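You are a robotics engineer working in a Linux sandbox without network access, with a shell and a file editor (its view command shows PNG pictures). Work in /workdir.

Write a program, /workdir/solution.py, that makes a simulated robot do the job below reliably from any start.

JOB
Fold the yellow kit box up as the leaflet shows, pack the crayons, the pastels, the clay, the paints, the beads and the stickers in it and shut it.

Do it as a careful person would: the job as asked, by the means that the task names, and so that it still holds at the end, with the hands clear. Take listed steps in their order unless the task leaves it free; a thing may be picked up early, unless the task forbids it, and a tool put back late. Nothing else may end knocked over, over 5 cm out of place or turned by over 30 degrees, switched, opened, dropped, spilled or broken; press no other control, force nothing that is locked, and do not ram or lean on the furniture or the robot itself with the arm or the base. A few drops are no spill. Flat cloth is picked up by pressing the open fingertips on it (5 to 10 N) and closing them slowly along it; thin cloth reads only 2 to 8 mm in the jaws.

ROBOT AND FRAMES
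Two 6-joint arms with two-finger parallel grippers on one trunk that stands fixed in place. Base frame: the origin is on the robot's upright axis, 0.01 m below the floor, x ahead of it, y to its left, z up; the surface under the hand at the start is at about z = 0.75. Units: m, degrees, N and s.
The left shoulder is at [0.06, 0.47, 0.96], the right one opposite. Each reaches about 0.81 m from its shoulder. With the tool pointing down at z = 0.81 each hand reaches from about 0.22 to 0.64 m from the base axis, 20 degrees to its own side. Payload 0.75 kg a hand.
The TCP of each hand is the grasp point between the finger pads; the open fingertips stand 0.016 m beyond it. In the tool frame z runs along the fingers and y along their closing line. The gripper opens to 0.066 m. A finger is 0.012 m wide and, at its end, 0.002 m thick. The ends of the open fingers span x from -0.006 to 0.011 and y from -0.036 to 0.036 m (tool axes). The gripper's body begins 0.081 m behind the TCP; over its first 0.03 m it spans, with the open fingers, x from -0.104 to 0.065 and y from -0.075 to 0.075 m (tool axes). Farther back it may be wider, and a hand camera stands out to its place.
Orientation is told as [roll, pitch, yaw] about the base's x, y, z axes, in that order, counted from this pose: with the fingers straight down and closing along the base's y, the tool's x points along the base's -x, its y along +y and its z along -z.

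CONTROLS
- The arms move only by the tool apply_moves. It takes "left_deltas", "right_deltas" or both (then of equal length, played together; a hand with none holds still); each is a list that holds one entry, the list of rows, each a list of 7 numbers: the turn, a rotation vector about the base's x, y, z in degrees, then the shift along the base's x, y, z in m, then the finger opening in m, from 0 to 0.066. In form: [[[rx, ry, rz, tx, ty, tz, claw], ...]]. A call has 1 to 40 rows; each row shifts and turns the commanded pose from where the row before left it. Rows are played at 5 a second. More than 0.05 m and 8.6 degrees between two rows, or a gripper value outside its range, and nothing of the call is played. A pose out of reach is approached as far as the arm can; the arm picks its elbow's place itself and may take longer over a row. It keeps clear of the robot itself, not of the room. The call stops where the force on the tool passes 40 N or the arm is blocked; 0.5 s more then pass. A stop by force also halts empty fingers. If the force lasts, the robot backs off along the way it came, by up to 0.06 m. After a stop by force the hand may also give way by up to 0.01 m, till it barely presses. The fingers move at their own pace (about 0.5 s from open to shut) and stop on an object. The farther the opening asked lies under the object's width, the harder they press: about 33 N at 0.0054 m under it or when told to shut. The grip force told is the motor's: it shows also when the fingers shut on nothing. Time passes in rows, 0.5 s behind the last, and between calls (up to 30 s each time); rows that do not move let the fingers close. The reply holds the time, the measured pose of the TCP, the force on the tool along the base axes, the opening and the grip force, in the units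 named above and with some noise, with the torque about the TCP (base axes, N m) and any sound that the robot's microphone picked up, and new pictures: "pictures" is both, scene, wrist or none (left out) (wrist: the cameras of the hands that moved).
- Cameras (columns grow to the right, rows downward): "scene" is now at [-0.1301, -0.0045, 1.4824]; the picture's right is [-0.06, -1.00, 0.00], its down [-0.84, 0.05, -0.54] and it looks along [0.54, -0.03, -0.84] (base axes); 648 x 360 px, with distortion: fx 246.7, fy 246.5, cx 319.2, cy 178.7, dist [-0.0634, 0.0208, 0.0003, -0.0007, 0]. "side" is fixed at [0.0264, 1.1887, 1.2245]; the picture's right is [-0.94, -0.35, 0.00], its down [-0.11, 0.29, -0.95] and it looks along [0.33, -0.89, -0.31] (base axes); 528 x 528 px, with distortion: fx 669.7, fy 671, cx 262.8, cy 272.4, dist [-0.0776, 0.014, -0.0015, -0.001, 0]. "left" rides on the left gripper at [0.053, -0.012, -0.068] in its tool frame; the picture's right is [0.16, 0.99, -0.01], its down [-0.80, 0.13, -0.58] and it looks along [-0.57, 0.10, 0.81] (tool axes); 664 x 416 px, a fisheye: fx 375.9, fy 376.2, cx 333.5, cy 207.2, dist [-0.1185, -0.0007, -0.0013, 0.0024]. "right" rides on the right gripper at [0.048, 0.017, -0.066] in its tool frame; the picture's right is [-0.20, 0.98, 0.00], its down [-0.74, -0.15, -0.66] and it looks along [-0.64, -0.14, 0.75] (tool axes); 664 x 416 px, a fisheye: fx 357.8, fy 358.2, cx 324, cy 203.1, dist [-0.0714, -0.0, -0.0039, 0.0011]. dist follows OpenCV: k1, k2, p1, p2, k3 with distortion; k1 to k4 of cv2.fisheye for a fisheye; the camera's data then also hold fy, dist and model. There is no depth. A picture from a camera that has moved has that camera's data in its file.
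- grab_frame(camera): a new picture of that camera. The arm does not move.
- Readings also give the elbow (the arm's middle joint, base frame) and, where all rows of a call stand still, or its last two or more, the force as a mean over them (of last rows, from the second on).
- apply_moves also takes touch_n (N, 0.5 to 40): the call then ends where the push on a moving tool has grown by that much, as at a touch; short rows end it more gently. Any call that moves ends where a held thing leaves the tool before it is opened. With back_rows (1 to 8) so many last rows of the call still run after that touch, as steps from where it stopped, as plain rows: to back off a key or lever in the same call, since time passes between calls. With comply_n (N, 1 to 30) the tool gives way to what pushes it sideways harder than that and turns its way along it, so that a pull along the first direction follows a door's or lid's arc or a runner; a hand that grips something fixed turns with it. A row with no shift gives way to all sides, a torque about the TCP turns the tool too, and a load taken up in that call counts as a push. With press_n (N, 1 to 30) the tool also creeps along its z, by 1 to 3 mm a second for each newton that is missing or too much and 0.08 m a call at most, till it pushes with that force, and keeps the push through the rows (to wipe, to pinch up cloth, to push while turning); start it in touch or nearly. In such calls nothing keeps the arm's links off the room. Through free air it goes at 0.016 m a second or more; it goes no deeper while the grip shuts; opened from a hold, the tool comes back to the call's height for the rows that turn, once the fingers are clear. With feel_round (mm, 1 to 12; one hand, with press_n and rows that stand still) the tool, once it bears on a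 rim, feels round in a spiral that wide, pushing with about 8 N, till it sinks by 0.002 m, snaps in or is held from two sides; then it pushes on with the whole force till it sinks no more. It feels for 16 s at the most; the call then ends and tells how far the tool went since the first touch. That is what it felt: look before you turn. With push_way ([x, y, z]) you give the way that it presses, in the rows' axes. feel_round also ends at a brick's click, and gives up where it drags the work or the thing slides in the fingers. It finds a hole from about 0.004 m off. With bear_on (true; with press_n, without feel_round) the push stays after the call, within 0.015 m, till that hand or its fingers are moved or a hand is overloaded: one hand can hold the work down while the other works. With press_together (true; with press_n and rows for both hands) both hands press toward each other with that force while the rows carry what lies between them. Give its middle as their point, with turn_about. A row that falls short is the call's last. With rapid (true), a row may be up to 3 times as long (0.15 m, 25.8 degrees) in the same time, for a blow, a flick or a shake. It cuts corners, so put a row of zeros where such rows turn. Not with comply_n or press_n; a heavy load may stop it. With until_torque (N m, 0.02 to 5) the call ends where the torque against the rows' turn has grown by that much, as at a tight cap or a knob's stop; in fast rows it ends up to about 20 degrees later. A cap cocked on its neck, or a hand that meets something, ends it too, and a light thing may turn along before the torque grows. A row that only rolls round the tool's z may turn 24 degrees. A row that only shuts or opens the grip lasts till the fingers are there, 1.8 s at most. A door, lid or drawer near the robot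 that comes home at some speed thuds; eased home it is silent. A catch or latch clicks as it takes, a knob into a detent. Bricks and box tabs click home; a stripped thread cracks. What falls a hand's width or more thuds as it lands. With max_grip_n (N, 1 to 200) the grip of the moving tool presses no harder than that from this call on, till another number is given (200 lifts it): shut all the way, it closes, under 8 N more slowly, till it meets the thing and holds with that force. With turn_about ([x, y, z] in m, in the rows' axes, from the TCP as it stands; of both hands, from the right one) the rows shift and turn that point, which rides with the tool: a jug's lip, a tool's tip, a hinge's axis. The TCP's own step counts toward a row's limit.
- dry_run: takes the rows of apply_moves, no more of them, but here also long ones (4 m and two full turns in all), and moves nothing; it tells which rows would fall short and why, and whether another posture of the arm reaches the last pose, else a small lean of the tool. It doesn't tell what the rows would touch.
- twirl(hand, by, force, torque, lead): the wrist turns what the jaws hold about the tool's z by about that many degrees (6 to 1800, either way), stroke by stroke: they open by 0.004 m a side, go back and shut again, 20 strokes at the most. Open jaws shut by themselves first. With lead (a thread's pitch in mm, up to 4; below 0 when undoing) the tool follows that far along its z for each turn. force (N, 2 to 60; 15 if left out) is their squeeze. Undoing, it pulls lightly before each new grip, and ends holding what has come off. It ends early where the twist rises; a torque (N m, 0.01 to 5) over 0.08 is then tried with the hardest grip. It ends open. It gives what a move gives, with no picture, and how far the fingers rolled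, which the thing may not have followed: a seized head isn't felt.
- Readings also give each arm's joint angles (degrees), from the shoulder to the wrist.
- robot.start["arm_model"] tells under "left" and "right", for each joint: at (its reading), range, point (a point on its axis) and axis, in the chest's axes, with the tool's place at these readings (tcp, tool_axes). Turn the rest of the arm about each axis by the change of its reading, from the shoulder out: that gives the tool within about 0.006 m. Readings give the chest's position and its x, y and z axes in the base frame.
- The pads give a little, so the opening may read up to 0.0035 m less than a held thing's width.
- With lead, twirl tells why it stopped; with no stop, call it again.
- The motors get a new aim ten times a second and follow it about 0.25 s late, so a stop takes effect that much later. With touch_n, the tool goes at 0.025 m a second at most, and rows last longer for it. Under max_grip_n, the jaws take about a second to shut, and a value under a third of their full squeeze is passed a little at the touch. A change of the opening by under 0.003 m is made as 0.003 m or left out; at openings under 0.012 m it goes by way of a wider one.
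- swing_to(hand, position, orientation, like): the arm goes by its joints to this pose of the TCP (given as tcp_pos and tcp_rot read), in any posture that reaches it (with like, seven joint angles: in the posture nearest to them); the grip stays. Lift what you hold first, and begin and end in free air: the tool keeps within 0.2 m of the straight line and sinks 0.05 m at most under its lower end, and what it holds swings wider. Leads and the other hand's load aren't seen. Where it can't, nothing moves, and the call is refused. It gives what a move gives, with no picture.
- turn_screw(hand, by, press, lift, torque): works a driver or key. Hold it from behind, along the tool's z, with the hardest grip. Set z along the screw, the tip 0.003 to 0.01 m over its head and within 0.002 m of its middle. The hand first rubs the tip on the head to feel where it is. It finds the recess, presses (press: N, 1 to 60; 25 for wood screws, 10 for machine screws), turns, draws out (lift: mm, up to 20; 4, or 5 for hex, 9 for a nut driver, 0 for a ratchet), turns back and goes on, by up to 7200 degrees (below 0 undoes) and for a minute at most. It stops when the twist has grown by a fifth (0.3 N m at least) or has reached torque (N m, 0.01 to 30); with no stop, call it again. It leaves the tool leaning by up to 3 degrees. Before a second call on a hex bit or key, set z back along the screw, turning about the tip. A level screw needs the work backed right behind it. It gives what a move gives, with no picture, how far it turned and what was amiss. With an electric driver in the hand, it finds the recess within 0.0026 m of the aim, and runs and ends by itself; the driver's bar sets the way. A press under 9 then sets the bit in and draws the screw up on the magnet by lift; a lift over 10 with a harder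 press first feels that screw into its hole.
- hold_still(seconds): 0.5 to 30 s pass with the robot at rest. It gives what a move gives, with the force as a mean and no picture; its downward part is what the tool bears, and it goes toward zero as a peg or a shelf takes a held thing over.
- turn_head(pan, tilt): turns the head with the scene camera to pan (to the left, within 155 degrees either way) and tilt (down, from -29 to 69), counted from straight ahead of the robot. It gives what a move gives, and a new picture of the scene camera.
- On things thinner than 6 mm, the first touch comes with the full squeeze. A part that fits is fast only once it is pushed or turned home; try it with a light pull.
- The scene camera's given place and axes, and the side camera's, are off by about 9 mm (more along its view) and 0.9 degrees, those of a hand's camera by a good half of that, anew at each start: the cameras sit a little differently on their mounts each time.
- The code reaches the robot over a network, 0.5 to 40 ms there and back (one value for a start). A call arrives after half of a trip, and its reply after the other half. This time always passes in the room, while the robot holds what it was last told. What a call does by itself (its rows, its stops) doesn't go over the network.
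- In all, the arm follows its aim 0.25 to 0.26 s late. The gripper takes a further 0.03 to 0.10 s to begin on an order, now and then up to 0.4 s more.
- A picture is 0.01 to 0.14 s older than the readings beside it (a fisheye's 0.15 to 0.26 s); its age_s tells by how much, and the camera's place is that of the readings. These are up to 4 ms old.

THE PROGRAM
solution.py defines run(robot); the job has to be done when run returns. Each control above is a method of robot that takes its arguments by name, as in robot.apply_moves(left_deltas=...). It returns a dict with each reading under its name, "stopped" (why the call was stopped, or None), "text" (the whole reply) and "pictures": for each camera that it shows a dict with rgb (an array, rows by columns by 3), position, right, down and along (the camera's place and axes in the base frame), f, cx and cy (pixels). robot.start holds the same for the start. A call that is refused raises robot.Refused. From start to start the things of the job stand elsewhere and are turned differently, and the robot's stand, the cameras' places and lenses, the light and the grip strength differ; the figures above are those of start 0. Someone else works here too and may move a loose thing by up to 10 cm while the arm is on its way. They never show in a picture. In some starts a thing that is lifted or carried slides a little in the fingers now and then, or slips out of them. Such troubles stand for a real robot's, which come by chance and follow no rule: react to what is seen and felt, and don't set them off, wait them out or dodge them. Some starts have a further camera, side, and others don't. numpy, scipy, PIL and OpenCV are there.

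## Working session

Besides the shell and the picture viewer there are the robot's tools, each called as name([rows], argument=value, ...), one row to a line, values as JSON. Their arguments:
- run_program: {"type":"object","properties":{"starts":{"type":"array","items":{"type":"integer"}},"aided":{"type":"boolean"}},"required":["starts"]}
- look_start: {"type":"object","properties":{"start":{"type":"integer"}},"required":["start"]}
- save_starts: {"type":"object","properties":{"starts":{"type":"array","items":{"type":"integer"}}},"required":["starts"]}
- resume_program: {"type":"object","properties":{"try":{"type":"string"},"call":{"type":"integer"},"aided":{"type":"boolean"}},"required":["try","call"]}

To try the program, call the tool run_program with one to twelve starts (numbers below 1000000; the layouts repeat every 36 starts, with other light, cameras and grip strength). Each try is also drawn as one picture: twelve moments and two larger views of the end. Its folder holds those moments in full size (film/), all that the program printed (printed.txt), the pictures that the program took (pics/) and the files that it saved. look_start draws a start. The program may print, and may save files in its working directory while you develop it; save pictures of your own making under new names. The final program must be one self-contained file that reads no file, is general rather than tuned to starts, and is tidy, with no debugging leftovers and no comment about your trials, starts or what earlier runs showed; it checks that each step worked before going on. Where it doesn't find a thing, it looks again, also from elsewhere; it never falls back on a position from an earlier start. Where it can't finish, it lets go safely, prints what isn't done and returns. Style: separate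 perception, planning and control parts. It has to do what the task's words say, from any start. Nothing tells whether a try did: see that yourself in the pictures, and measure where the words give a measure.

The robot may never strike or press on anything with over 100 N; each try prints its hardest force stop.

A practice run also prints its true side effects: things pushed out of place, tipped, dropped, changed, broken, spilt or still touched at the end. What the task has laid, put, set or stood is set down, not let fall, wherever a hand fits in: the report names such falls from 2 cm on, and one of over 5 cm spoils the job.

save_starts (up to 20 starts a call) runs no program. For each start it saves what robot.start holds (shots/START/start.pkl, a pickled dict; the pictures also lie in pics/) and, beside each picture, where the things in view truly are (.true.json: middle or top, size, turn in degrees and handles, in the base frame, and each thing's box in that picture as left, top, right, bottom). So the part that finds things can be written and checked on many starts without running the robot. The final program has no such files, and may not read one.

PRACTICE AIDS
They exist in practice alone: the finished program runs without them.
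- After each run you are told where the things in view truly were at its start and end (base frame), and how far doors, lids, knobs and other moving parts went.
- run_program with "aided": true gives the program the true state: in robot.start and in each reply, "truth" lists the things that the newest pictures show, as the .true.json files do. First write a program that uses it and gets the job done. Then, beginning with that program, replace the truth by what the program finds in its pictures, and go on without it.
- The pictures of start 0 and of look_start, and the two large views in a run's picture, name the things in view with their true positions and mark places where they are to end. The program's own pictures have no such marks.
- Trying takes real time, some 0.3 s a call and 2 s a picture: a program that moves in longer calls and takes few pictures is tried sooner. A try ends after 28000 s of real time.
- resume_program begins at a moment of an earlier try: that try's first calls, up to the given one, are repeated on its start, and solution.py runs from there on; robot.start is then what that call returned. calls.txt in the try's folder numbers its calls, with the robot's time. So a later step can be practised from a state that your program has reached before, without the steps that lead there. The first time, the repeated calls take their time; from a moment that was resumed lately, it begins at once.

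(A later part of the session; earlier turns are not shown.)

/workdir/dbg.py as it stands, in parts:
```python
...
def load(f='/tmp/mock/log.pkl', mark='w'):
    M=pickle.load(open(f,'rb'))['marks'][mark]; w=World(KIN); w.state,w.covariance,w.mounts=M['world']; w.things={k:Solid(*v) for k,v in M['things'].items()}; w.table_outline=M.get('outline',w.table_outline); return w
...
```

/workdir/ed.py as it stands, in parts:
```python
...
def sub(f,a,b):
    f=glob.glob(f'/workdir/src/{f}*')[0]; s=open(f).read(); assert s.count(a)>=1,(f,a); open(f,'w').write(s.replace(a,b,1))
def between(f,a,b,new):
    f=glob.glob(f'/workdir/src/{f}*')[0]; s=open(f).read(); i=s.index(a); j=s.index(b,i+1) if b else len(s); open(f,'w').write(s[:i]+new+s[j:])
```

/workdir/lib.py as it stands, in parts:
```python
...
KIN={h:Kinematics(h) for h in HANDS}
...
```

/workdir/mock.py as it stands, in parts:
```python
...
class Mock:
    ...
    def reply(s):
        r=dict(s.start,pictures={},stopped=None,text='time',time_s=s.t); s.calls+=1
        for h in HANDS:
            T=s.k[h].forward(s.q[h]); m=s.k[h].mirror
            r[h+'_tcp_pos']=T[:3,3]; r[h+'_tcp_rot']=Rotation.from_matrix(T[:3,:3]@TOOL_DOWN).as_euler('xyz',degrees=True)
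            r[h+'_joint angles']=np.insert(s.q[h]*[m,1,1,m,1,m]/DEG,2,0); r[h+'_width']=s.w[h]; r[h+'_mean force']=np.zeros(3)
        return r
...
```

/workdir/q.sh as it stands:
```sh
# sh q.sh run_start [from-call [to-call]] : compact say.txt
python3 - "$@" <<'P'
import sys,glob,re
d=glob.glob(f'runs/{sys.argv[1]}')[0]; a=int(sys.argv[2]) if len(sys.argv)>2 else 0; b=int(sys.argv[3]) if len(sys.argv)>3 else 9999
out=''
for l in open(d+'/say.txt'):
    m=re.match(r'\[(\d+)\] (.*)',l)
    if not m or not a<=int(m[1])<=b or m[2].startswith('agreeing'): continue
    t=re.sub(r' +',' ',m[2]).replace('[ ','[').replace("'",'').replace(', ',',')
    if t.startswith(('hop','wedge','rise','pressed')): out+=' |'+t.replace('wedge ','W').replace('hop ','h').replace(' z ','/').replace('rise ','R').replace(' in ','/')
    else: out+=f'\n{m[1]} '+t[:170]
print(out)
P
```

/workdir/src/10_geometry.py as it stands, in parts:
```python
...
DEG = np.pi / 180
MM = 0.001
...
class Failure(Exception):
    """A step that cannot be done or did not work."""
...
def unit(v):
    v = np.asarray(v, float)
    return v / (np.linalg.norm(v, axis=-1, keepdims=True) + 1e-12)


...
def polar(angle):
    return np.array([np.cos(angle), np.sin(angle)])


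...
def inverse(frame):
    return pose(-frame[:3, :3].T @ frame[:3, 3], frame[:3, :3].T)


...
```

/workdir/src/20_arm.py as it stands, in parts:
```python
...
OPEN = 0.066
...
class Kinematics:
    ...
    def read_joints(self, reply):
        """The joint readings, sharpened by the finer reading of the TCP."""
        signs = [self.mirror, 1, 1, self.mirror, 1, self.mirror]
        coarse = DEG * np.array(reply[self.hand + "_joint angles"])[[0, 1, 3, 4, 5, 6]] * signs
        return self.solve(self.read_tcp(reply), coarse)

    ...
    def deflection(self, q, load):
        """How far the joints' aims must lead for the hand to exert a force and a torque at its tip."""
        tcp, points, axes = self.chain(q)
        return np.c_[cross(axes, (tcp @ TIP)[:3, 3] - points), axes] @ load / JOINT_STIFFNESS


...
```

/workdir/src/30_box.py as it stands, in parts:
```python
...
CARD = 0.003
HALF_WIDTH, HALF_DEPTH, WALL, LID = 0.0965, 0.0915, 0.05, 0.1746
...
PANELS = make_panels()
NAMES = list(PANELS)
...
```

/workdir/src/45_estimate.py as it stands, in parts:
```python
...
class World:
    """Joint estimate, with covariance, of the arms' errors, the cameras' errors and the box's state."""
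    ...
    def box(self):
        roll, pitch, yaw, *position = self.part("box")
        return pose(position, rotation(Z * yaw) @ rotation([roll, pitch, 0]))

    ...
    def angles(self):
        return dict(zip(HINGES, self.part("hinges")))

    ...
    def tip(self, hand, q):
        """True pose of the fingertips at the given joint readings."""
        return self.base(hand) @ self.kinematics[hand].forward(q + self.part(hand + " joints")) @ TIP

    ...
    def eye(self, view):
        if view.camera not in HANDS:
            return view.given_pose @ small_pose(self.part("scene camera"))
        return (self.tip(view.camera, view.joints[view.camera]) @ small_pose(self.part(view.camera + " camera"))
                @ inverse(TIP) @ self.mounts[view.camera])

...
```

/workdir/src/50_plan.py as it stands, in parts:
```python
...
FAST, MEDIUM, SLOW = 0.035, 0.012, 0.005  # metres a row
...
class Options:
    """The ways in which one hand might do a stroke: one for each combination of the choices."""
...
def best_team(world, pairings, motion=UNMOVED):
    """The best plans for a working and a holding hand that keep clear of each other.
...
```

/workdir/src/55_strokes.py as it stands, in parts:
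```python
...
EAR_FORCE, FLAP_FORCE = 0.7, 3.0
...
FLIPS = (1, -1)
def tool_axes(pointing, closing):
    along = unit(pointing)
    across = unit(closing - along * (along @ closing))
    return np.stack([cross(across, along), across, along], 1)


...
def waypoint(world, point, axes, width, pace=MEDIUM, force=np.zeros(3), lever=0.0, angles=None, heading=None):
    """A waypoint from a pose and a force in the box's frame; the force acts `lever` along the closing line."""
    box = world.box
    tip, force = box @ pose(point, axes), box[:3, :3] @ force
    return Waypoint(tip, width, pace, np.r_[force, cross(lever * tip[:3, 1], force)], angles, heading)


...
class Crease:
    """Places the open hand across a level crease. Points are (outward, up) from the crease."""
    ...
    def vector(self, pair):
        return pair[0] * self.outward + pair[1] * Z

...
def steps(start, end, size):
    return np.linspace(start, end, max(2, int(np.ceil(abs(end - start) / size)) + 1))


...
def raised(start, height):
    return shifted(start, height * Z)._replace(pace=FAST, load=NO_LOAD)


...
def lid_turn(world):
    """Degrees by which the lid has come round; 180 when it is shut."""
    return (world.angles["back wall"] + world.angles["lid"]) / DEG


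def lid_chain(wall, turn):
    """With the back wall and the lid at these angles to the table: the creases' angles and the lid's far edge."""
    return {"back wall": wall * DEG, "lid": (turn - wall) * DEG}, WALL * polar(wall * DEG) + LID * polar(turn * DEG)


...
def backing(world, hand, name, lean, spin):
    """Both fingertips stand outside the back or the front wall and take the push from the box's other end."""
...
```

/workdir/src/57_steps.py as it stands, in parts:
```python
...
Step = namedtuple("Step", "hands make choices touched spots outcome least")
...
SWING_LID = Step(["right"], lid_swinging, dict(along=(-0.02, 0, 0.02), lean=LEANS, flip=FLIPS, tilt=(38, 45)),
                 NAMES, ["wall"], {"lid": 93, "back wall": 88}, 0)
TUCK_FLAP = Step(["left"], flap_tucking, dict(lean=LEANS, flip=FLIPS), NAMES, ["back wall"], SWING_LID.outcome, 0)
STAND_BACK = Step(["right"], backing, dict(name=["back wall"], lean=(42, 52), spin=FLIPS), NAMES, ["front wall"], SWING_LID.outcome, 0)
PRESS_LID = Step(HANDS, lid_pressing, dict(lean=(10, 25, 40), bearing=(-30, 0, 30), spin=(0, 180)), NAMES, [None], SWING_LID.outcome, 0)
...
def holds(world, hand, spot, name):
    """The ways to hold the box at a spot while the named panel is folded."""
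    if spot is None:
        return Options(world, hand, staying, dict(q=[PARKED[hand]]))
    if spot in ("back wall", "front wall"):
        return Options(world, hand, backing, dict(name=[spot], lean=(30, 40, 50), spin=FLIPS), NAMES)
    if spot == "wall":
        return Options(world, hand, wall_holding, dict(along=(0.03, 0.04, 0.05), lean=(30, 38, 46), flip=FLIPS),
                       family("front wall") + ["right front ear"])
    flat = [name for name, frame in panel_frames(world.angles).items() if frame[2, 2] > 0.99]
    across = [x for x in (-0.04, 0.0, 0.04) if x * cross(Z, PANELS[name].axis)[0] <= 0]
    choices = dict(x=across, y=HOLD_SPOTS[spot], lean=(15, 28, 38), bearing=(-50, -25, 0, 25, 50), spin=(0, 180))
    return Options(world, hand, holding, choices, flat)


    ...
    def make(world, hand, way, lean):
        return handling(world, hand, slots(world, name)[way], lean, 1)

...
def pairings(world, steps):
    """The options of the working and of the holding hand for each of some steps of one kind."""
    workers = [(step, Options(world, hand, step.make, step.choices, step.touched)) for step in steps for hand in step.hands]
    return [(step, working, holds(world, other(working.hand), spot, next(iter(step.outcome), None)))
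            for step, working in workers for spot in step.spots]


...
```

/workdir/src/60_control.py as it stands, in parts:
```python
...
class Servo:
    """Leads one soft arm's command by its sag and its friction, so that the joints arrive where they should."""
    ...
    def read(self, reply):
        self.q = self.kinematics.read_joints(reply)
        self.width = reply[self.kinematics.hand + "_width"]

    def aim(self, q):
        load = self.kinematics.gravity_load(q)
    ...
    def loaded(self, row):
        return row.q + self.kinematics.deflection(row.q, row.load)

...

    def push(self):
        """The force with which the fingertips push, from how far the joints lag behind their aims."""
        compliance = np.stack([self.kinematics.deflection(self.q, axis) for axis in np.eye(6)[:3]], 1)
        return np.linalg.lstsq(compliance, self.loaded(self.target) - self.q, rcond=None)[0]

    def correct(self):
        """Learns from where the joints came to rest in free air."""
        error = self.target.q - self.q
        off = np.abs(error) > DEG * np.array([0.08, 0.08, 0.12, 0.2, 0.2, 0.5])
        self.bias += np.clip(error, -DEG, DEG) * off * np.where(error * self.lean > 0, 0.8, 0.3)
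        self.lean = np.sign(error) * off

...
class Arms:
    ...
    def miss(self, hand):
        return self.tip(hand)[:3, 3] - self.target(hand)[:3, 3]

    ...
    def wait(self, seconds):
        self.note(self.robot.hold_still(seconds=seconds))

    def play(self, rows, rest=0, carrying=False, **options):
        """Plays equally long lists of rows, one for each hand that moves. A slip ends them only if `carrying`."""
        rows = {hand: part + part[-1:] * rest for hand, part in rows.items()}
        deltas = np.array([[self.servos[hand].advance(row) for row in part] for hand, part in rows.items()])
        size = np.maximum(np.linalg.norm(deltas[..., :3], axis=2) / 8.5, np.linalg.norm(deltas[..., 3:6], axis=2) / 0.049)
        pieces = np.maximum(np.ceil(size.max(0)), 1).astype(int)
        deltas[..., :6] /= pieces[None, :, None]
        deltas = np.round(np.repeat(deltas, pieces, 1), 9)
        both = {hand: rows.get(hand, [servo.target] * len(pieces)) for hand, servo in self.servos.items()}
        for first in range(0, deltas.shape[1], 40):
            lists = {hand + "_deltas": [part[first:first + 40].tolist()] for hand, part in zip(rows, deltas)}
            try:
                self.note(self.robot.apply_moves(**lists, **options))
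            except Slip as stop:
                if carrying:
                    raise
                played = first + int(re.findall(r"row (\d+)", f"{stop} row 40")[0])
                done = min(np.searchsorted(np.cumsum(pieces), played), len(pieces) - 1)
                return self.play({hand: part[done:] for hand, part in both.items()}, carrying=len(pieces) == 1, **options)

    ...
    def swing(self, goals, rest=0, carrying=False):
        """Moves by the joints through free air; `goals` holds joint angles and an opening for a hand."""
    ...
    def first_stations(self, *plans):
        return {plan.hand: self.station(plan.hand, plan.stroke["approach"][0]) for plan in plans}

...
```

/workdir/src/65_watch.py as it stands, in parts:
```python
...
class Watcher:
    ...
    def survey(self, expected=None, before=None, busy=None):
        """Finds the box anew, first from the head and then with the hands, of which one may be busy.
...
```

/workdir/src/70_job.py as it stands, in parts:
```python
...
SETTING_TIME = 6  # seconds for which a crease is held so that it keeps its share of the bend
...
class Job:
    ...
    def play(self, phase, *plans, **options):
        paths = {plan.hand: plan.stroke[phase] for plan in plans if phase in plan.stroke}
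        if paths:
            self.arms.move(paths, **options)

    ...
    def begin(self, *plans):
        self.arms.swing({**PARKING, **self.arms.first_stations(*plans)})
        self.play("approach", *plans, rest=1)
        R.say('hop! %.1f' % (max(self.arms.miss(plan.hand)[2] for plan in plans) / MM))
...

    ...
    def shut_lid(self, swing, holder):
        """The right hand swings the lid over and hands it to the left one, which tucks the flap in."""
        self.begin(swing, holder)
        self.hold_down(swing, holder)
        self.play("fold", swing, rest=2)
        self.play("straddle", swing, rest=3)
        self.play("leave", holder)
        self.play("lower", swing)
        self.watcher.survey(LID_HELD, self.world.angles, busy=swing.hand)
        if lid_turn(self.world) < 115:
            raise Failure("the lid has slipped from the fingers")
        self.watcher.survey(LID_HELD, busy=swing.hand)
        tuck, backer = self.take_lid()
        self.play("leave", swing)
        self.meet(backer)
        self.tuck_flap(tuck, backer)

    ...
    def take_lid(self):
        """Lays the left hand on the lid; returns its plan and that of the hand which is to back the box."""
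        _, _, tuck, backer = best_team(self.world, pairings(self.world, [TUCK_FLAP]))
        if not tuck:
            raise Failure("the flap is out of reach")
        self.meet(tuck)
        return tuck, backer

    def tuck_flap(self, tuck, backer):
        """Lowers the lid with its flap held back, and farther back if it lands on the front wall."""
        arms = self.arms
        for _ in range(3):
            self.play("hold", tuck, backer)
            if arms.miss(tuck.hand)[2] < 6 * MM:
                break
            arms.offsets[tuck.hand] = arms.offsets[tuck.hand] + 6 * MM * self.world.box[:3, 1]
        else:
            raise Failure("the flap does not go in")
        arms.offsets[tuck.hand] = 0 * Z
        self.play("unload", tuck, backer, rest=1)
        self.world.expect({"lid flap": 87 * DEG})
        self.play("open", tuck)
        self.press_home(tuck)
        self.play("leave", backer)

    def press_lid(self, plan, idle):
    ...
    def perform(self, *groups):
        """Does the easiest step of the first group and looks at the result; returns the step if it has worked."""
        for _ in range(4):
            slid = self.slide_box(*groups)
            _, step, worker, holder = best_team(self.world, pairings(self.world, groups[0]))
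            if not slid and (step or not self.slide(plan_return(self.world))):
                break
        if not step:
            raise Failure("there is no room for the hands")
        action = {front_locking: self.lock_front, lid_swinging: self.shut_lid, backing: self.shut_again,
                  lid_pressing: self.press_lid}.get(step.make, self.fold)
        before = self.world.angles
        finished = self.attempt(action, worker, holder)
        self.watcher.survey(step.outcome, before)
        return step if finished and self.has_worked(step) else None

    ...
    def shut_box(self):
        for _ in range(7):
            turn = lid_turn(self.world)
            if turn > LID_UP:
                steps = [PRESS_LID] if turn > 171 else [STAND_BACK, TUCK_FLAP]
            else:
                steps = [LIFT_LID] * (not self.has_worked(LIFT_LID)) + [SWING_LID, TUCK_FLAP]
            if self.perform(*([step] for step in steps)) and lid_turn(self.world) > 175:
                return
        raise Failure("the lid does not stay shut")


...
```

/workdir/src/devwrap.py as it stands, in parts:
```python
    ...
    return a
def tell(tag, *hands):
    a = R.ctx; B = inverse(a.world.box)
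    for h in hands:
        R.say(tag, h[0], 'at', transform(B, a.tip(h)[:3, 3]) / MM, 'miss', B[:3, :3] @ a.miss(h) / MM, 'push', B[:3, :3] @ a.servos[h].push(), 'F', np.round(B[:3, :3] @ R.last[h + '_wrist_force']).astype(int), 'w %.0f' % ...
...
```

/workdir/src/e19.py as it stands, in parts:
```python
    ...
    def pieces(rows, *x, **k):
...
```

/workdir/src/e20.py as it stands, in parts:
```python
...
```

```bash
cd /workdir && diff src_bak_072/55_strokes.py src/55_strokes.py; cat ed.py; cat src/50_plan.py
```

```text
10c10
< LID_OVER = 135  # degrees of turn from which on the lid is over the box
---
> LID_UP, LID_OVER = 80, 125  # degrees of turn from which on the lid stands, and is over the box
258c258
<         return crease.place(1, 0.042 * polar(wall) - CARD / 2 * normal + (gap, 0), np.interp(wall / DEG, (50, 90), (50, 67)),
---
>         return crease.place(1, np.interp(wall / DEG, (35, 70), (0.042, 0.037)) * polar(wall) - CARD / 2 * normal + (gap, 0), np.interp(wall / DEG, (50, 90), (50, 67)),
263,264c263,264
<         point = edge - 0.013 * polar(direction) - CARD / 2 * polar(direction + np.pi / 2)
<         across, up = CARD / 2 - point[0], point[1] - np.interp(curl, (36, 80, 128), (0.04, 0.033, 0.016))
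---
>         point = edge - np.interp(curl, (66, 96), (0.013, 0.008)) * polar(direction) - CARD / 2 * polar(direction + np.pi / 2)
>         across, up = CARD / 2 - point[0], point[1] - np.interp(curl, (36, 80, 128), (0.037, 0.032, 0.016))
392c392
<         return crease.place(1, on_lid, tilt or -np.arctan2(*span[::-1]) / DEG, width or np.linalg.norm(span), pace=pace,
---
>         return crease.place(1, on_lid, tilt or min(-np.arctan2(*span[::-1]) / DEG, -6), width or np.linalg.norm(span), pace=pace,
397c397,398
<     return {"approach": [raised(first, 0.04), raised(first, 0.012)], "meet": [at(start, 60, 0.032)],
---
>     return {"approach": [raised(first, 0.04), raised(first, 0.012)],
>             "meet": [at(turn, 60, 0.032) for turn in steps(start, max(start, 155), 8)],
413,421c414,428
< def backing(world, hand, lean, spin):
<     """Both fingertips stand behind the back wall and take the push on the flap."""
<     axes = tool_axes(-Z * np.cos(lean * DEG) - Y * np.sin(lean * DEG), spin * X)
< 
<     def at(gap, push=0.0):
<         return waypoint(world, (0, HALF_DEPTH + 0.005 + gap, 0.03), axes, OPEN, SLOW, -push * Y, angles=lid_chain(89, 158)[0])
< 
<     return {"approach": [raised(at(0.025), 0.04), at(0.022)], "meet": [at(0)], "hold": [at(0, FLAP_FORCE)] * 3,
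<             "unload": [at(0, FLAP_FORCE / 3), at(0), at(0.002)], "leave": [at(0.02), raised(at(0.02), 0.06)]}
---
> def backing(world, hand, name, lean, spin):
>     """Both fingertips stand outside the back or the front wall and take the push from the box's other end."""
>     crease = Crease(world, name, 0, 0, 1)
>     axes = tool_axes(-crease.vector(polar((90 - lean) * DEG)), spin * X)
>     first, lid = (world.angles["back wall"] / DEG, world.angles["lid"] / DEG) if lid_turn(world) > LID_UP else (89, 69)
> 
>     def at(gap, push=0.0, wall=89):
>         point = 0.035 * polar(min(wall if name == "back wall" else 89, 89) * DEG) + (0.005 + gap, 0)
>         return waypoint(world, crease.origin + crease.vector(point), axes, OPEN, SLOW, -push * crease.outward,
>                         angles=lid_chain(wall, wall + lid)[0])
> 
>     return {"approach": [raised(at(0.025, wall=first), 0.04), at(0.022, wall=first)], "meet": [at(0, wall=first)],
>             "stand": [at(0, FLAP_FORCE, wall) for wall in np.linspace(first, 89, 4)], "ease": [at(0, FLAP_FORCE / 2)],
>             "hold": [at(0, FLAP_FORCE)] * 3, "unload": [at(0, FLAP_FORCE / 3), at(0), at(0.002)],
>             "leave": [at(0.02), raised(at(0.04), 0.05)]}
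import glob
def sub(f,a,b):
    f=glob.glob(f'/workdir/src/{f}*')[0]; s=open(f).read(); assert s.count(a)>=1,(f,a); open(f,'w').write(s.replace(a,b,1))
def between(f,a,b,new):
    f=glob.glob(f'/workdir/src/{f}*')[0]; s=open(f).read(); i=s.index(a); j=s.index(b,i+1) if b else len(s); open(f,'w').write(s[:i]+new+s[j:])
# ======================================================================================
# Planning: reach and clearance
#
# A stroke is a dict of phases, each a list of waypoints. It begins and ends in free air.
# ======================================================================================
FAST, MEDIUM, SLOW = 0.035, 0.012, 0.005  # metres a row
Waypoint = namedtuple("Waypoint", "tip width pace load angles heading", defaults=(MEDIUM, NO_LOAD, None, None))
Plan = namedtuple("Plan", "cost hand stroke spheres make")
PARKED = {"left": DEG * np.array([-15, 5, 80, 0, 85, 0]), "right": DEG * np.array([15, 5, 80, 0, 85, 0])}
PARKING = {hand: (q, OPEN) for hand, q in PARKED.items()}
LEAST_CLEARANCE, GOOD_CLEARANCE = 1 * MM, 18 * MM
UNMOVED = np.eye(4)


def shortfall(value, good, worst):
    """0 where a value is good, rising to 1 where it is at its worst."""
    return np.maximum((good - value) / (good - worst), 0) ** 2


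def cheapest(plans):
    return min(plans, key=lambda plan: plan.cost, default=None)


def posture_cost(q):
    margins = np.minimum(q - JOINT_RANGE[0], JOINT_RANGE[1] - q) / DEG
    elbow, wrist = q[..., 2] / DEG, q[..., 4] / DEG
    cost = shortfall(margins, 25, 4).sum(-1) + 2 * shortfall(elbow, 60, 24) + shortfall(elbow, 112, 140) + shortfall(wrist, 25, 5)
    return np.where((margins.min(-1) < 4) | (elbow < 24) | (wrist < 5), np.inf, cost)


def sphere_gap(first, second):
    return np.min(cdist(first[:, :3], second[:, :3]) - first[:, 3:] - second[:, 3])


def solid_gaps(spheres, frames, halves):
    """Gaps [moment, solid, sphere]; the solids are given by their inverse poses and half sizes."""
    local = spheres[:, None, :, :3] @ frames[..., :3, :3].swapaxes(-1, -2) + frames[..., None, :3, 3]
    return np.linalg.norm(np.maximum(np.abs(local) - halves[:, None], 0), axis=-1) - spheres[:, None, :, 3]


class Room:
    """Tells how far the arms are from everything else."""

    def __init__(self, world):
        self.world, self.known_frames = world, {}
        solids = world.solids({})
        self.names, self.halves = list(solids), np.array([solid.size / 2 for solid in solids.values()])

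    def frames(self, angles):
        key = tuple((name, round(angle, 2)) for name, angle in angles.items())
        if key not in self.known_frames:
            self.known_frames[key] = np.linalg.inv([solid.pose for solid in self.world.solids(angles).values()])
        return self.known_frames[key]

    def spheres(self, hand, tips, joints, widths):
        """For each moment, spheres around the fingers, the hand and the forearm: x, y, z, radius."""
        tcps, spheres = tips @ inverse(TIP), hand_spheres(widths, self.world.mounts[hand])
        spheres[..., :3] = spheres[..., :3] @ tcps[:, :3, :3].swapaxes(1, 2) + tcps[:, None, :3, 3]
        forearm = np.full((len(tips), 6, 4), 0.038)
        forearm[..., :3] = np.linspace(tcps[:, :3, 3] - WRIST_TO_TCP * tcps[:, :3, 2],
                                       self.world.kinematics[hand].elbows(joints), 7, axis=1)[:, 1:]
        return np.concatenate([spheres, forearm], 1)

    def clearances(self, spheres, touched=(), angles=({},), motion=UNMOVED):
        """For each moment, the least distance to the table and the things on it; the fingers may touch those named."""
        frames = np.array([self.frames(each or {}) for each in angles])
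        frames[:, :len(PANELS)] = frames[:, :len(PANELS)] @ inverse(motion)
        gaps = solid_gaps(spheres, frames, self.halves)
        gaps[:, [name in touched for name in self.names], :FINGER_SPHERES] = np.inf
        heights = spheres[..., 2] - spheres[..., 3] - self.world.table
        return np.minimum(gaps.min((1, 2)), heights[:, FINGER_SPHERES if touched else 0:].min(1))

    def lifted(self, hand, q, height, slant=0.3):
        """Joints at which the hand has risen and drawn back a little toward its shoulder."""
        tip = self.world.tip(hand, q)
        back = unit((self.world.kinematics[hand].shoulder - tip[:3, 3]) * [1, 1, 0])
        higher = self.world.joints_for(hand, pose(height * (Z + slant * back)) @ tip, q)
        return q if posture_cost(higher) == np.inf else higher

    def route(self, starts, goals):
        """Stations (joints and opening for both hands) of a clear way through free air."""
        ways = {}
        for hand in HANDS:
            (first, opening), (last, width) = starts[hand], goals.get(hand, starts[hand])
            ways[hand] = [[first, first, last, last], [first, last, last, last], [first, first, first, last]]
            for height in (0.04, 0.1):
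                up, over = self.lifted(hand, first, height), self.lifted(hand, last, height)
                ways[hand] += [[first, up, over, last]]
            ways[hand] += [[first, up, PARKED[hand], last], [first, PARKED[hand], over, last]]
            ways[hand] = [self.trace(hand, list(zip(way, (opening, opening, width, width))))
                          for way in ways[hand][:None if hand in goals else 1]]
        options = []
        for left, right in itertools.product(*ways.values()):
            gaps = np.array([sphere_gap(a, b) for a, b in zip(left.spheres, right.spheres)])
            options.append((left.cost + right.cost + 30 * max(min(gaps[0], gaps[-1], 0.03) - gaps.min(), 0), left, right))
        _, left, right = min(options, key=lambda option: option[0])
        return [dict(zip(HANDS, stations)) for stations in zip(left.stroke[1:], right.stroke[1:])]

    def trace(self, hand, stations):
        states = np.array([np.r_[q, width] for q, width in stations])
        length = np.abs(np.diff(states, axis=0)).max(1).sum()
        states = np.concatenate(np.linspace(states[:-1], states[1:], 12, axis=1))
        spheres = self.spheres(hand, np.array([self.world.tip(hand, q) for q in states[:, :6]]), states[:, :6], states[:, 6])
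        gaps = self.clearances(spheres)
        return Plan(0.05 * length + 50 * max(min(gaps[0], gaps[-1], 0.025) - gaps.min(), 0), hand, stations, spheres, None)


def key_waypoints(stroke):
    """The waypoints of a stroke without those that hardly differ from the one before."""
    kept = []
    for phase in stroke.values():
        for point in phase:
            least = 0.004 if point is phase[-1] else 0.02
            if not kept or np.linalg.norm((point.tip - kept[-1].tip) * [0.06, 0.06, 0.06, 1]) > least:
                kept.append(point)
    return kept


class Options:
    """The ways in which one hand might do a stroke: one for each combination of the choices."""

    def __init__(self, world, hand, make, choices, touched=(), margin=0.0):
        self.world, self.hand, self.touched, self.margin, self.room = world, hand, touched, margin, Room(world)
        makers = [partial(make, world, hand, **dict(zip(choices, values))) for values in itertools.product(*choices.values())]
        drafts = [Plan((maker.keywords.get("lean", 0) / 55) ** 2, hand, maker(), None, maker) for maker in makers]
        self.drafts = [draft for draft in drafts if draft.stroke]
        self.waypoints = [key_waypoints(draft.stroke) for draft in self.drafts]
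        self.tips = np.array([point.tip for points in self.waypoints for point in points]).reshape(-1, 4, 4)
        self.firsts = np.cumsum([0] + [len(points) for points in self.waypoints])[:-1]

    def reach(self, motion):
        """The joints at all waypoints and the cost of each way's postures, were the box moved by `motion`."""
        joints = self.world.joints_for(self.hand, motion @ self.tips)
        jumps = np.abs(joints - np.roll(joints, 1, 0)).max(1) > 100 * DEG
        jumps[self.firsts] = False
        costs = np.maximum.reduceat(np.where(jumps, np.inf, posture_cost(joints)), self.firsts)
        return joints, costs + [draft.cost for draft in self.drafts]

    def plans(self, motion=UNMOVED):
        """The ways that are within reach and clear of everything else, the best first."""
        joints, costs = self.reach(motion)
        found = []
        for draft, points, first, cost in zip(self.drafts, self.waypoints, self.firsts, costs):
            if cost == np.inf or not all(within(self.world.table_outline, (motion @ point.tip)[:3, 3], 0.045)
                                         for point in draft.stroke.get("land", ())):
                continue
            part = slice(first, first + len(points))
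            spheres = self.room.spheres(self.hand, motion @ self.tips[part], joints[part], [point.width for point in points])
            clearance = self.room.clearances(spheres, self.touched, [point.angles for point in points], motion).min() - self.margin
            if clearance > LEAST_CLEARANCE:
                cost += 3 * shortfall(clearance, GOOD_CLEARANCE, 0) + 0.02 * np.abs(joints[first] - PARKED[self.hand]).sum()
                found.append(draft._replace(cost=cost, spheres=spheres.reshape(-1, 4)))
        return sorted(found, key=lambda plan: plan.cost)


def strain(world, worker, holder):
    """How nearly the working hand turns or tips the box under the holding one."""
    hold = holder.stroke.get("hold", holder.stroke["approach"])[0]
    if not hold.load[2] < -1:
        return 0
    levers, forces = np.array([(point.tip[:3, 3] - hold.tip[:3, 3], point.load[:3]) for phase in worker.stroke.values()
                               for point in phase]).transpose(1, 0, 2)
    forces[:, 2] = np.maximum(forces[:, 2], 0)
    torques = cross(levers, forces)
    bearing = transform(inverse(world.box), hold.tip[:3, 3] + cross(Z, torques) / (forces[:, 2:] + hold.load[2]))
    return (np.abs(torques[:, 2]).max() / 0.8) ** 2 + shortfall(np.abs(bearing[:, 0]).max(), 0.05, 0.11)


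Team = namedtuple("Team", "cost step worker holder")
NO_TEAM = Team(np.inf, None, None, None)


def best_team(world, pairings, motion=UNMOVED):
    """The best plans for a working and a holding hand that keep clear of each other.

    Each pairing is a step with the Options of both hands.
    """
    best = NO_TEAM
    for step, working, holding in pairings:
        workers = working.plans(motion)
        holders = holding.plans(motion) if workers else []
        for worker in workers:
            for holder in holders:
                if worker.cost + holder.cost >= best.cost - 0.3:
                    break
                if sphere_gap(worker.spheres[::7], holder.spheres) > 8 * MM:
                    gap = sphere_gap(worker.spheres, holder.spheres)
                    cost = worker.cost + holder.cost + 3 * shortfall(gap, 35 * MM, 8 * MM)
                    if gap > 8 * MM and cost < best.cost:
                        best = cheapest([best, Team(cost + strain(world, worker, holder), step, worker, holder)])
    return best
```

```bash
cd /workdir && cat > /tmp/p1.py <<'E'
from ed import *
between('55','def backing(',None,'''def backing(world, hand, lean, spin):
    """Both fingertips stand behind the back wall and take the push on the flap."""
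    axes = tool_axes(-Z * np.cos(lean * DEG) - Y * np.sin(lean * DEG), spin * X)

    def at(gap, push=0.0):
        return waypoint(world, (0, HALF_DEPTH + 0.005 + gap, 0.03), axes, OPEN, SLOW, -push * Y, angles=lid_chain(89, 158)[0])

    return {"approach": [raised(at(0.025), 0.04), at(0.022)], "meet": [at(0)], "hold": [at(0, FLAP_FORCE)] * 3,
            "unload": [at(0, FLAP_FORCE / 3), at(0), at(0.002)], "leave": [at(0.02), raised(at(0.02), 0.06)]}


def lid_nudging(world, hand, lean, spin):
    """Both fingertips push a lid that has sprung back, and follow it down while the other hand tucks the flap in.

    They push close to its crease, so that the back wall comes up first and the wings get past the ears.
    """
    crease, first = Crease(world, "back wall", 0, 0, 1), (world.angles["back wall"] / DEG, lid_turn(world))
    axes = tool_axes(-crease.vector(polar((90 - lean) * DEG)), spin * X)

    def at(wall, turn, share=0.0, gap=0.0):
        along, inward = polar(turn * DEG), polar((turn + 90) * DEG)
        point = crease.origin + crease.vector(WALL * polar(wall * DEG) + 0.027 * along - (CARD + gap) * inward)
        return waypoint(world, point, axes, OPEN, SLOW, share * crease.vector(4 * inward + along), angles=lid_chain(wall, turn)[0])

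    return {"approach": [raised(at(*first, gap=0.03), 0.03), at(*first, gap=0.02)],
            "fold": [at(*state) for state in np.linspace((*first, 0), (89, max(first[1], 148), 1), 6)],
            "hold": [at(89, turn, 1) for turn in (158, 166, 171)], "unload": [at(89, 171, 0.7)] * 3,
            "leave": [at(89, 180), raised(at(89, 180, gap=0.01), 0.06)]}


''')
sub('57','''    if spot in ("back wall", "front wall"):
        return Options(world, hand, backing, dict(name=[spot], lean=(30, 40, 50), spin=FLIPS), NAMES)
''','''    if spot in ("back wall", "sprung lid"):
        return Options(world, hand, backing if spot == "back wall" else lid_nudging, dict(lean=(30, 40, 50), spin=FLIPS), NAMES)
''')
between('57','STAND_BACK = ','PRESS_LID','TUCK_AGAIN = TUCK_FLAP._replace(spots=["sprung lid"])\n')
between('70','        tuck, backer = self.take_lid()','    def tuck_flap','''        _, _, tuck, backer = best_team(self.world, pairings(self.world, [TUCK_FLAP]))
        if not tuck:
            raise Failure("the flap is out of reach")
        self.meet(tuck)
        self.play("leave", swing)
        self.meet(backer)
        self.tuck_flap(tuck, backer)

    def shut_again(self, tuck, nudge):
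        """Shuts a lid that has sprung back."""
        self.begin(nudge)
        self.play("fold", nudge, rest=2)
        self.watcher.survey({"back wall": 86, "lid": 62, "lid flap": 50}, busy=nudge.hand)
        tuck, nudge = (plan._replace(stroke=plan.make()) for plan in (tuck, nudge))
        self.meet(tuck)
        self.tuck_flap(tuck, nudge)

    def meet(self, plan):
        self.arms.swing(self.arms.first_stations(plan))
        self.play("approach", plan)
        self.play("meet", plan)

''')
sub('70','backing: self.shut_again','flap_tucking: self.shut_again')
sub('70','steps = [PRESS_LID] if turn > 171 else [STAND_BACK, TUCK_FLAP]','steps = [PRESS_LID if turn > 165 else TUCK_AGAIN]')
sub('60','''        self.width = reply[self.kinematics.hand + "_width"]
''','''        self.width = reply[self.kinematics.hand + "_width"]
        self.force = np.array(reply[self.kinematics.hand + "_wrist_force"])
''')
sub('60','''    def push(self):''','''    def pieces(self, deltas):
        """Into how many rows each row has to be cut. A hand that already presses hard goes on in small steps."""
        deeper = -deltas[:, 3:6] @ unit(self.force) if np.linalg.norm(self.force) > 20 else 0 * deltas[:, 0]
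        sizes = np.linalg.norm(deltas[:, :3], axis=1) / 8.5, np.linalg.norm(deltas[:, 3:6], axis=1) / 0.049, deeper / (3 * MM)
        return np.maximum(np.ceil(np.max(sizes, 0)), 1).astype(int)

    def push(self):''')
between('60','        size = np.maximum(np.linalg.norm(deltas[..., :3]','        deltas[..., :6] /=','''        pieces = np.max([self.servos[hand].pieces(part) for hand, part in zip(rows, deltas)], 0)
''')
E
python3 /tmp/p1.py 2>&1 || (cp /tmp/p1.py ./p1_.py && python3 p1_.py; rm -f p1_.py); grep -n "push()" src/[0-9]*.py
cat > tk.py <<'E'
# miss of the tucking hand in two-handed calls near the end
from lib import *
np.set_printoptions(precision=0,suppress=True)
for f in sorted(glob.glob(f'runs/{sys.argv[1]}*/log.pkl')):
    L=pickle.load(open(f,'rb'))['log']; w=World(KIN); out=[]
    for e in L:
        if 'state' in e and e['call']=='apply_moves' and 'left_deltas' in e['kw']:
            w.state=e['state']
            if lid_turn(w)<140: continue
            B=inverse(w.box); T=B@w.tip('left',KIN['left'].read_joints(e)); G=B@w.tip('left',e['servo']['left']['target'][0])
            if G[2,3]<0.135 and np.abs(e['servo']['left']['target'][2]).max()>0: out.append('%d%s'%(e['n'],(T[:3,3]-G[:3,3])/MM))
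    print(f.split('/')[1],*out[:6])
E
python3 tk.py 072 | tr -d '.'
```

```text
072_start100 642[-1  1  1] 647[-2  3  3] 648[ 0 -0 -0] 649[ 0 -2 -3] 650[ 2 -1 -3] 651[ 1 -1 -4]
072_start103 694[-0 -2 -0] 699[ 3  0 -1] 700[ 0 -2 -3] 701[-1 -1  1] 702[-2 -1 -1]
072_start106 651[2 1 3] 656[4 1 2] 657[ 3 -1  0] 658[ 1 -1  1] 659[ 2 -2  0] 660[ 2 -1 -3]
072_start109 815[ 1 -0 -1] 820[ 3  2 -3] 821[ 3 -1 -5] 822[ 0 -1 -2] 823[ 1 -2 -4]
072_start112 726[ 0 -2 -1] 731[2 0 0] 732[ 2 -0 -1] 733[ 2 -3 -4] 734[-0 -1 -2] 735[-0 -1 -3]
072_start115
072_start50 745[-1 -1 -2] 750[-0 -1 -0] 751[-0 -2 -2] 752[-2 -1 -3] 753[-3 -0 -3]
072_start63 673[ 1 -0 -3] 678[ 1  0 -3] 679[ 0 -2 -5] 680[ 0  1 -4] 681[ 0  0 -4] 693[ 0 -1 -3]
072_start65 695[-1  1 -2] 700[-8 -1  5] 701[-7 -2  4] 702[-3 -1 -2] 703[-4  3 12] 704[-4  4 13]
072_start66 907[ 1 -4  1] 912[ 1 -4  0] 913[ 1 -5 -1] 914[-1 -5 -0] 915[-1 -2 16] 916[-1 -2 15]
072_start88
072_start93 752[-2  1 -0] 757[1 4 3] 758[0 3 1] 759[-1  2  1] 760[-1  1  1] 761[-0  0 -4]
```

```bash
cd /workdir && cat > p_.py <<'E'
from ed import *
between('60','    def push(self):','    def correct','')
sub('devwrap','def tell(','''def _push(self):
    compliance = np.stack([self.kinematics.deflection(self.q, axis) for axis in np.eye(6)[:3]], 1)
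    return np.linalg.lstsq(compliance, self.loaded(self.target) - self.q, rcond=None)[0]
Servo.push = _push; Servo.force = np.zeros(3)
def tell(''')
sub('70','if arms.miss(tuck.hand)[2] < 6 * MM:','if arms.miss(tuck.hand)[2] < 6 * MM and np.linalg.norm(arms.miss(tuck.hand)) < 15 * MM:')
E
python3 p_.py; rm p_.py; grep -n "def pieces" -A6 src/60_control.py; grep -n "def shut_again" -A9 src/70_job.py; sed -i "s/SPY = .*/SPY = ('fold', 'meet', 'hold')/" src/e20.py; python3 build.py e20.py 072_start65 712 && timeout 500 python3 mock.py 29 | tail -3; tail -12 /tmp/mock29/say.txt | cut -c1-200
```

```text
44:    def pieces(self, deltas):
45-        """Into how many rows each row has to be cut. A hand that already presses hard goes on in small steps."""
46-        deeper = -deltas[:, 3:6] @ unit(self.force) if np.linalg.norm(self.force) > 20 else 0 * deltas[:, 0]
47-        sizes = np.linalg.norm(deltas[:, :3], axis=1) / 8.5, np.linalg.norm(deltas[:, 3:6], axis=1) / 0.049, deeper / (3 * MM)
48-        return np.maximum(np.ceil(np.max(sizes, 0)), 1).astype(int)
49-
50-    def correct(self):
175:    def shut_again(self, tuck, nudge):
176-        """Shuts a lid that has sprung back."""
177-        self.begin(nudge)
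178-        self.play("fold", nudge, rest=2)
179-        self.watcher.survey({"back wall": 86, "lid": 62, "lid flap": 50}, busy=nudge.hand)
180-        tuck, nudge = (plan._replace(stroke=plan.make()) for plan in (tuck, nudge))
181-        self.meet(tuck)
182-        self.tuck_flap(tuck, nudge)
183-
184-    def meet(self, plan):
resume 072_start65 call 712
ok time 107 calls 35 pics 15
[739] hold TRUE 
[740] hold l at [ 16.1 -44.7  63. ] miss [16.1 12.2 -7.3] push [ 4.5 -6.2  5. ] F [-1  0  0] w 28
[741] hold TRUE 
[741] FAILED the flap does not go in
[748] agreeing [999]
[748] seen l=93 bw=88
[748] plan lid_press l 0.33 [25, 0, 0] r 0.00 [array([0.3, 0.1, 1.4, 0. , 1.5, 0. ])]
[750] hop! -2.8
[755] pressed -17.1
[762] agreeing [999]
[762] seen l=93 bw=88
[762] == mark l t 106.70000000000005
```

```bash
cd /workdir && python3 - <<'E'
from ed import *
sub('70','''            if arms.miss(tuck.hand)[2] < 6 * MM and np.linalg.norm(arms.miss(tuck.hand)) < 15 * MM:
                break
            arms.offsets[tuck.hand] = arms.offsets[tuck.hand] + 6 * MM * self.world.box[:3, 1]''','''            if arms.miss(tuck.hand)[2] < 6 * MM and arms.miss(tuck.hand) @ backward > -12 * MM:
                break
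            arms.offsets[tuck.hand] = arms.offsets[tuck.hand] + 6 * MM * backward''')
sub('70','''        arms = self.arms
        for _ in range(3):
            self.play("hold"''','''        arms, backward = self.arms, self.world.box[:3, 1]
        for _ in range(3):
            self.play("hold"''')
E
python3 build.py e20.py 072_start65 712
```

```text
resume 072_start65 call 712
```

resume_program(try="072_start65", call=712, aided=true)

```text
start 65: the program ran to its end; ended at 1761 s after 75 calls; force stops 0; side effects: none; picture: runs/074_start65/film.png
truly, at the start (base frame, m): yellow kit box middle [0.418, -0.062, 0.741], turned -171.0 degrees; crayons middle [0.288, -0.513, 0.748], turned -105.0 degrees; yellow kit box inside top [0.419, -0.064, 0.742], turned -171.0 degrees; pastels middle [0.279, -0.377, 0.749], turned -12.0 degrees; clay middle [0.44, -0.566, 0.751], turned 178.0 degrees; paints middle [0.493, 0.171, 0.748], turned -168.0 degrees; beads middle [0.592, 0.223, 0.75], turned 22.0 degrees; stickers middle [0.342, 0.329, 0.747], turned 62.0 degrees; yellow kit box wall top middle [0.395, 0.081, 0.741], turned to -0.0 degrees (shut 90.0, open 0.0); yellow kit box front wall middle [0.4, 0.053, 0.741], turned to -0.0 degrees (shut 90.0, open 0.0); yellow kit box inner wall middle [0.391, 0.108, 0.741], turned to 0.0 degrees (shut 90.0, open 0.0); yellow kit box right front ear middle [0.28, 0.034, 0.741], turned to -0.0 degrees (shut 90.0, open 0.0); yellow kit box lid middle [0.454, -0.288, 0.741], turned to 0.0 degrees (shut 90.0, open 0.0); yellow kit box right lid wing middle [0.345, -0.309, 0.741], turned to 0.0 degrees (shut 90.0, open 0.0); yellow kit box back wall middle [0.437, -0.178, 0.741], turned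 to -0.0 degrees (shut 90.0, open 0.0); yellow kit box right back ear middle [0.317, -0.196, 0.741], turned to 0.0 degrees (shut 90.0, open 0.0)
truly, at the end (base frame, m): yellow kit box middle [0.435, -0.047, 0.741], turned 159.0 degrees; crayons middle [0.493, -0.049, 0.751], turned 68.0 degrees; yellow kit box inside top [0.435, -0.048, 0.742], turned 159.0 degrees; pastels middle [0.37, -0.072, 0.752], turned 69.0 degrees; clay middle [0.439, -0.029, 0.754], turned 68.0 degrees; paints middle [0.393, 0.003, 0.751], turned 69.0 degrees; beads middle [0.466, -0.121, 0.753], turned -113.0 degrees; stickers middle [0.417, -0.101, 0.75], turned 68.0 degrees; yellow kit box lid middle [0.433, -0.053, 0.79], turned to 93.2 degrees (shut 90.0, open 0.0); yellow kit box right lid wing middle [0.35, -0.018, 0.77], turned to 97.0 degrees (shut 90.0, open 0.0); yellow kit box right side middle [0.345, -0.012, 0.766], turned to 89.6 degrees (shut 90.0, open 0.0); yellow kit box wall top middle [0.467, 0.036, 0.791], turned to 80.4 degrees (shut 90.0, open 0.0); yellow kit box right back ear middle [0.339, -0.104, 0.766], turned to 89.4 degrees (shut 90.0, open 0.0); yellow kit box back wall middle [0.402, -0.133, 0.766], turned to 87.6 degrees (shut 90.0, open 0.0); yellow kit box lid flap middle [0.464, 0.028, 0.768], turned to 86.6 degrees (shut 90.0, open 0.0); yellow kit box inner wall middle [0.466, 0.032, 0.767], turned to 98.6 degrees (shut 90.0, open 0.0)
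truly, parts that move: yellow kit box wall top turns from 90 (shut) to 0 (open) degrees: -0 at the start, -0 to 80.4 on the way, 80.4 at the end; yellow kit box front wall turns from 90 (shut) to 0 (open) degrees: -0 at the start, -0 to 89.5 on the way, 89.5 at the end; yellow kit box inner wall turns from 90 (shut) to 0 (open) degrees: 0 at the start, 0 to 98.9 on the way, 98.6 at the end; yellow kit box right front ear turns from 90 (shut) to 0 (open) degrees: -0 at the start, -0 to -0 on the way, -0 at the end; yellow kit box lid turns from 90 (shut) to 0 (open) degrees: 0 at the start, 0 to 93.4 on the way, 93.2 at the end; yellow kit box right lid wing turns from 90 (shut) to 0 (open) degrees: 0 at the start, 0 to 98 on the way, 97 at the end; yellow kit box back wall turns from 90 (shut) to 0 (open) degrees: -0 at the start, -0 to 88.8 on the way, 87.6 at the end; yellow kit box right back ear turns from 90 (shut) to 0 (open) degrees: 0 at the start, 0 to 91.3 on the way, 89.4 at the end
```

```bash
cd /workdir && sh q.sh 074_start65 | cut -c1-200
```

```text
719 seen err -0.6 -1.4 -0.3 bw=59/53 l=48/54 lf=85/43 llw=108/100
719 plan lid_nudgi r 0.51 [30,1] |hop! -0.4
723 fold r at [1.3 68.8 71.9] miss [1.3 -2.3 3.5] push [0.8 -1.6 -6.7] F [6 9 13] w 66
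724 fold TRUE bw=70.4 l=57.1 lbe=90.1 llw=100.1 rbe=91.3 rlw=97.9
727 seen err -19.0 21.8 -30.9 bw=87/72 l=62/57 lf=50/43 llw=108/100
730 meet l at [-1.4 -69.5 113. ] miss [-1.4 -0.9 -2.2] push [2.6 -0.6 1.8] F [-1 1 5] w 48
731 meet TRUE bw=51.1 l=63.0 lbe=86.3 lf=67.5 llw=100.0 rbe=87.8 rlw=97.9 wt=80.1
731 FAILED the left hand cannot reach its way
738 seen err -0.5 -1.9 0.3 bw=56/53 l=50/54 lf=50/44 llw=106/100
738 plan lid_nudgi r 0.60 [30,-1] |hop! -0.3
741 fold r at [2.1 68.9 71.1] miss [2.1 -2.2 2.8] push [-0.2 -2.4 -5. ] F [4 7 9] w 66
742 fold TRUE bw=72.6 l=57.1 lbe=89.5 llw=99.9 ls=88.9 rbe=89.3 rlw=97.8 rs=88.9
745 seen err 5.9 13.4 -12.4 bw=87/73 l=63/57 lf=50/44 llw=106/100
748 meet l at [-2.6 -72.3 115.3] miss [-2.6 -3.7 1.5] push [0.4 0.4 -1.3] F [-11 5 0] w 47
749 meet TRUE bw=74.4 fw=89.5 iw=98.9 l=57.1 lbe=88.9 lf=112.3 rbe=89.1 wt=80.1
750 hold l at [6. -62.9 66.6] miss [6. 6. -2.5] push [-0.8 2.7 -1.4] F [0 -4 -6] w 28
751 hold TRUE bw=83.4 fw=89.5 iw=98.9 l=64.9 lbe=89.1 lf=138.6 rbe=89.1 wt=80.1 |pressed -3.1
762 seen err -0.7 -0.6 0.3 bw=55/53 l=51/54 llw=116/99
762 plan lid_nudgi r 0.65 [30,-1] |hop! -1.3
766 fold r at [2. 70.8 67.1] miss [2. -0.3 -1.2] push [0.7 -0.3 -0. ] F [2 7 4] w 66
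767 fold TRUE bw=85.5 l=65.3 lbe=89.2 llw=99.1 rbe=89.2 rlw=97.0
770 seen err -3.8 -1.1 -0.6 bw=82/86 l=68/65 lf=56/76 llw=116/99
773 meet l at [0.7 -67.5 113.9] miss [0.7 1.2 -0.6] push [0. -0.2 -0.2] F [-12 7 -4] w 48
774 meet TRUE bw=84.9 fw=89.5 iw=98.8 l=70.9 lbe=89.2 lf=76.1 rbe=89.2 wt=80.3
775 hold l at [3.2 -65.8 65.7] miss [3.2 3.1 -4. ] push [-2.5 4. -0.4] F [-4 -3 -7] w 28
776 hold TRUE bw=88.7 fw=89.5 iw=98.8 l=84.6 lbe=89.5 lf=113.7 rbe=89.5 wt=80.3 |pressed -4.8
787 seen err -0.3 -1.6 0.6 bw=86/88 l=90/93 llw=116/99
787 == mark l t 1761.4
```

```bash
cd /workdir && python3 - <<'E'
from ed import *
between('55','def backing(','def lid_nudging','''def backing(world, hand, end, lean, spin):
    """Both fingertips stand outside the back (+1) or front (-1) wall and take the push from the box's other end."""
    axes = tool_axes(-Z * np.cos(lean * DEG) - end * Y * np.sin(lean * DEG), spin * X)

    def at(gap, share=0.0):
        return waypoint(world, (0, end * (HALF_DEPTH + 0.005 + gap), 0.03), axes, OPEN, SLOW, -end * share * FLAP_FORCE * Y,
                        angles=lid_chain(89, 152)[0])

    return {"approach": [raised(at(0.025), 0.04), at(0.022)], "meet": [at(0)],
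            "fold": [at(0, share) for share in (0, 0.4, 0.8, 1, 1, 1)], "hold": [at(0, 1)] * 3,
            "unload": [at(0, 0.3), at(0), at(0.002)], "leave": [at(0.02), raised(at(0.035), 0.05)]}


''')
sub('57','''    if spot in ("back wall", "sprung lid"):
        return Options(world, hand, backing if spot == "back wall" else lid_nudging, dict(lean=(30, 40, 50), spin=FLIPS), NAMES)
''','''    if spot in ("back wall", "front wall"):
        return Options(world, hand, backing, dict(end=[np.sign(PANELS[spot].pivot[1])], lean=(30, 40, 50), spin=FLIPS), NAMES)
''')
between('57','TUCK_AGAIN = ','PRESS_LID','NUDGE_LID = Step(["right"], lid_nudging, dict(lean=(30, 40, 50), spin=FLIPS), NAMES, ["front wall"], SWING_LID.outcome, 0)\n')
between('70','        _, _, tuck, backer = best_team(self.world, pairings(self.world, [TUCK_FLAP]))','    def tuck_flap','''        tuck, backer = self.take_lid()
        self.play("leave", swing)
        self.meet(backer)
        self.tuck_flap(tuck, backer)

    def shut_again(self, nudge, stopper):
        """The right hand pushes a lid that has sprung back over the box, while the left one keeps the box from sliding."""
        self.begin(nudge, stopper)
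        self.play("meet", stopper)
        self.play("fold", nudge, stopper)
        self.arms.wait(SETTING_TIME)
        self.play("unload", stopper)
        self.play("leave", stopper)
        self.watcher.survey({"back wall": 86, "lid": 64, "lid flap": 52}, busy=nudge.hand)
        self.tuck_flap(self.take_lid()[0], nudge._replace(stroke=nudge.make()))

    def meet(self, plan):
        self.arms.swing(self.arms.first_stations(plan))
        self.play("approach", plan)
        self.play("meet", plan)

    def take_lid(self):
        """Lays the left hand on the lid; returns its plan and that of the hand which is to back the box."""
        _, _, tuck, backer = best_team(self.world, pairings(self.world, [TUCK_FLAP]))
        if not tuck:
            raise Failure("the flap is out of reach")
        self.meet(tuck)
        return tuck, backer

''')
sub('70','flap_tucking: self.shut_again','lid_nudging: self.shut_again')
sub('70','steps = [PRESS_LID if turn > 165 else TUCK_AGAIN]','steps = [PRESS_LID] if turn > 165 else [NUDGE_LID, TUCK_FLAP]')
E
sed -i "s/SPY = .*/SPY = ('fold', 'leave', 'meet', 'hold')/" src/e20.py; python3 build.py e20.py 072_start65 712 && timeout 500 python3 mock.py 29 | tail -3; grep -c . /tmp/mock29/say.txt; grep -i "Trace\|FAIL" /tmp/mock29/say.txt
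```

```text
resume 072_start65 call 712
ok time 83 calls 28 pics 15
24
```

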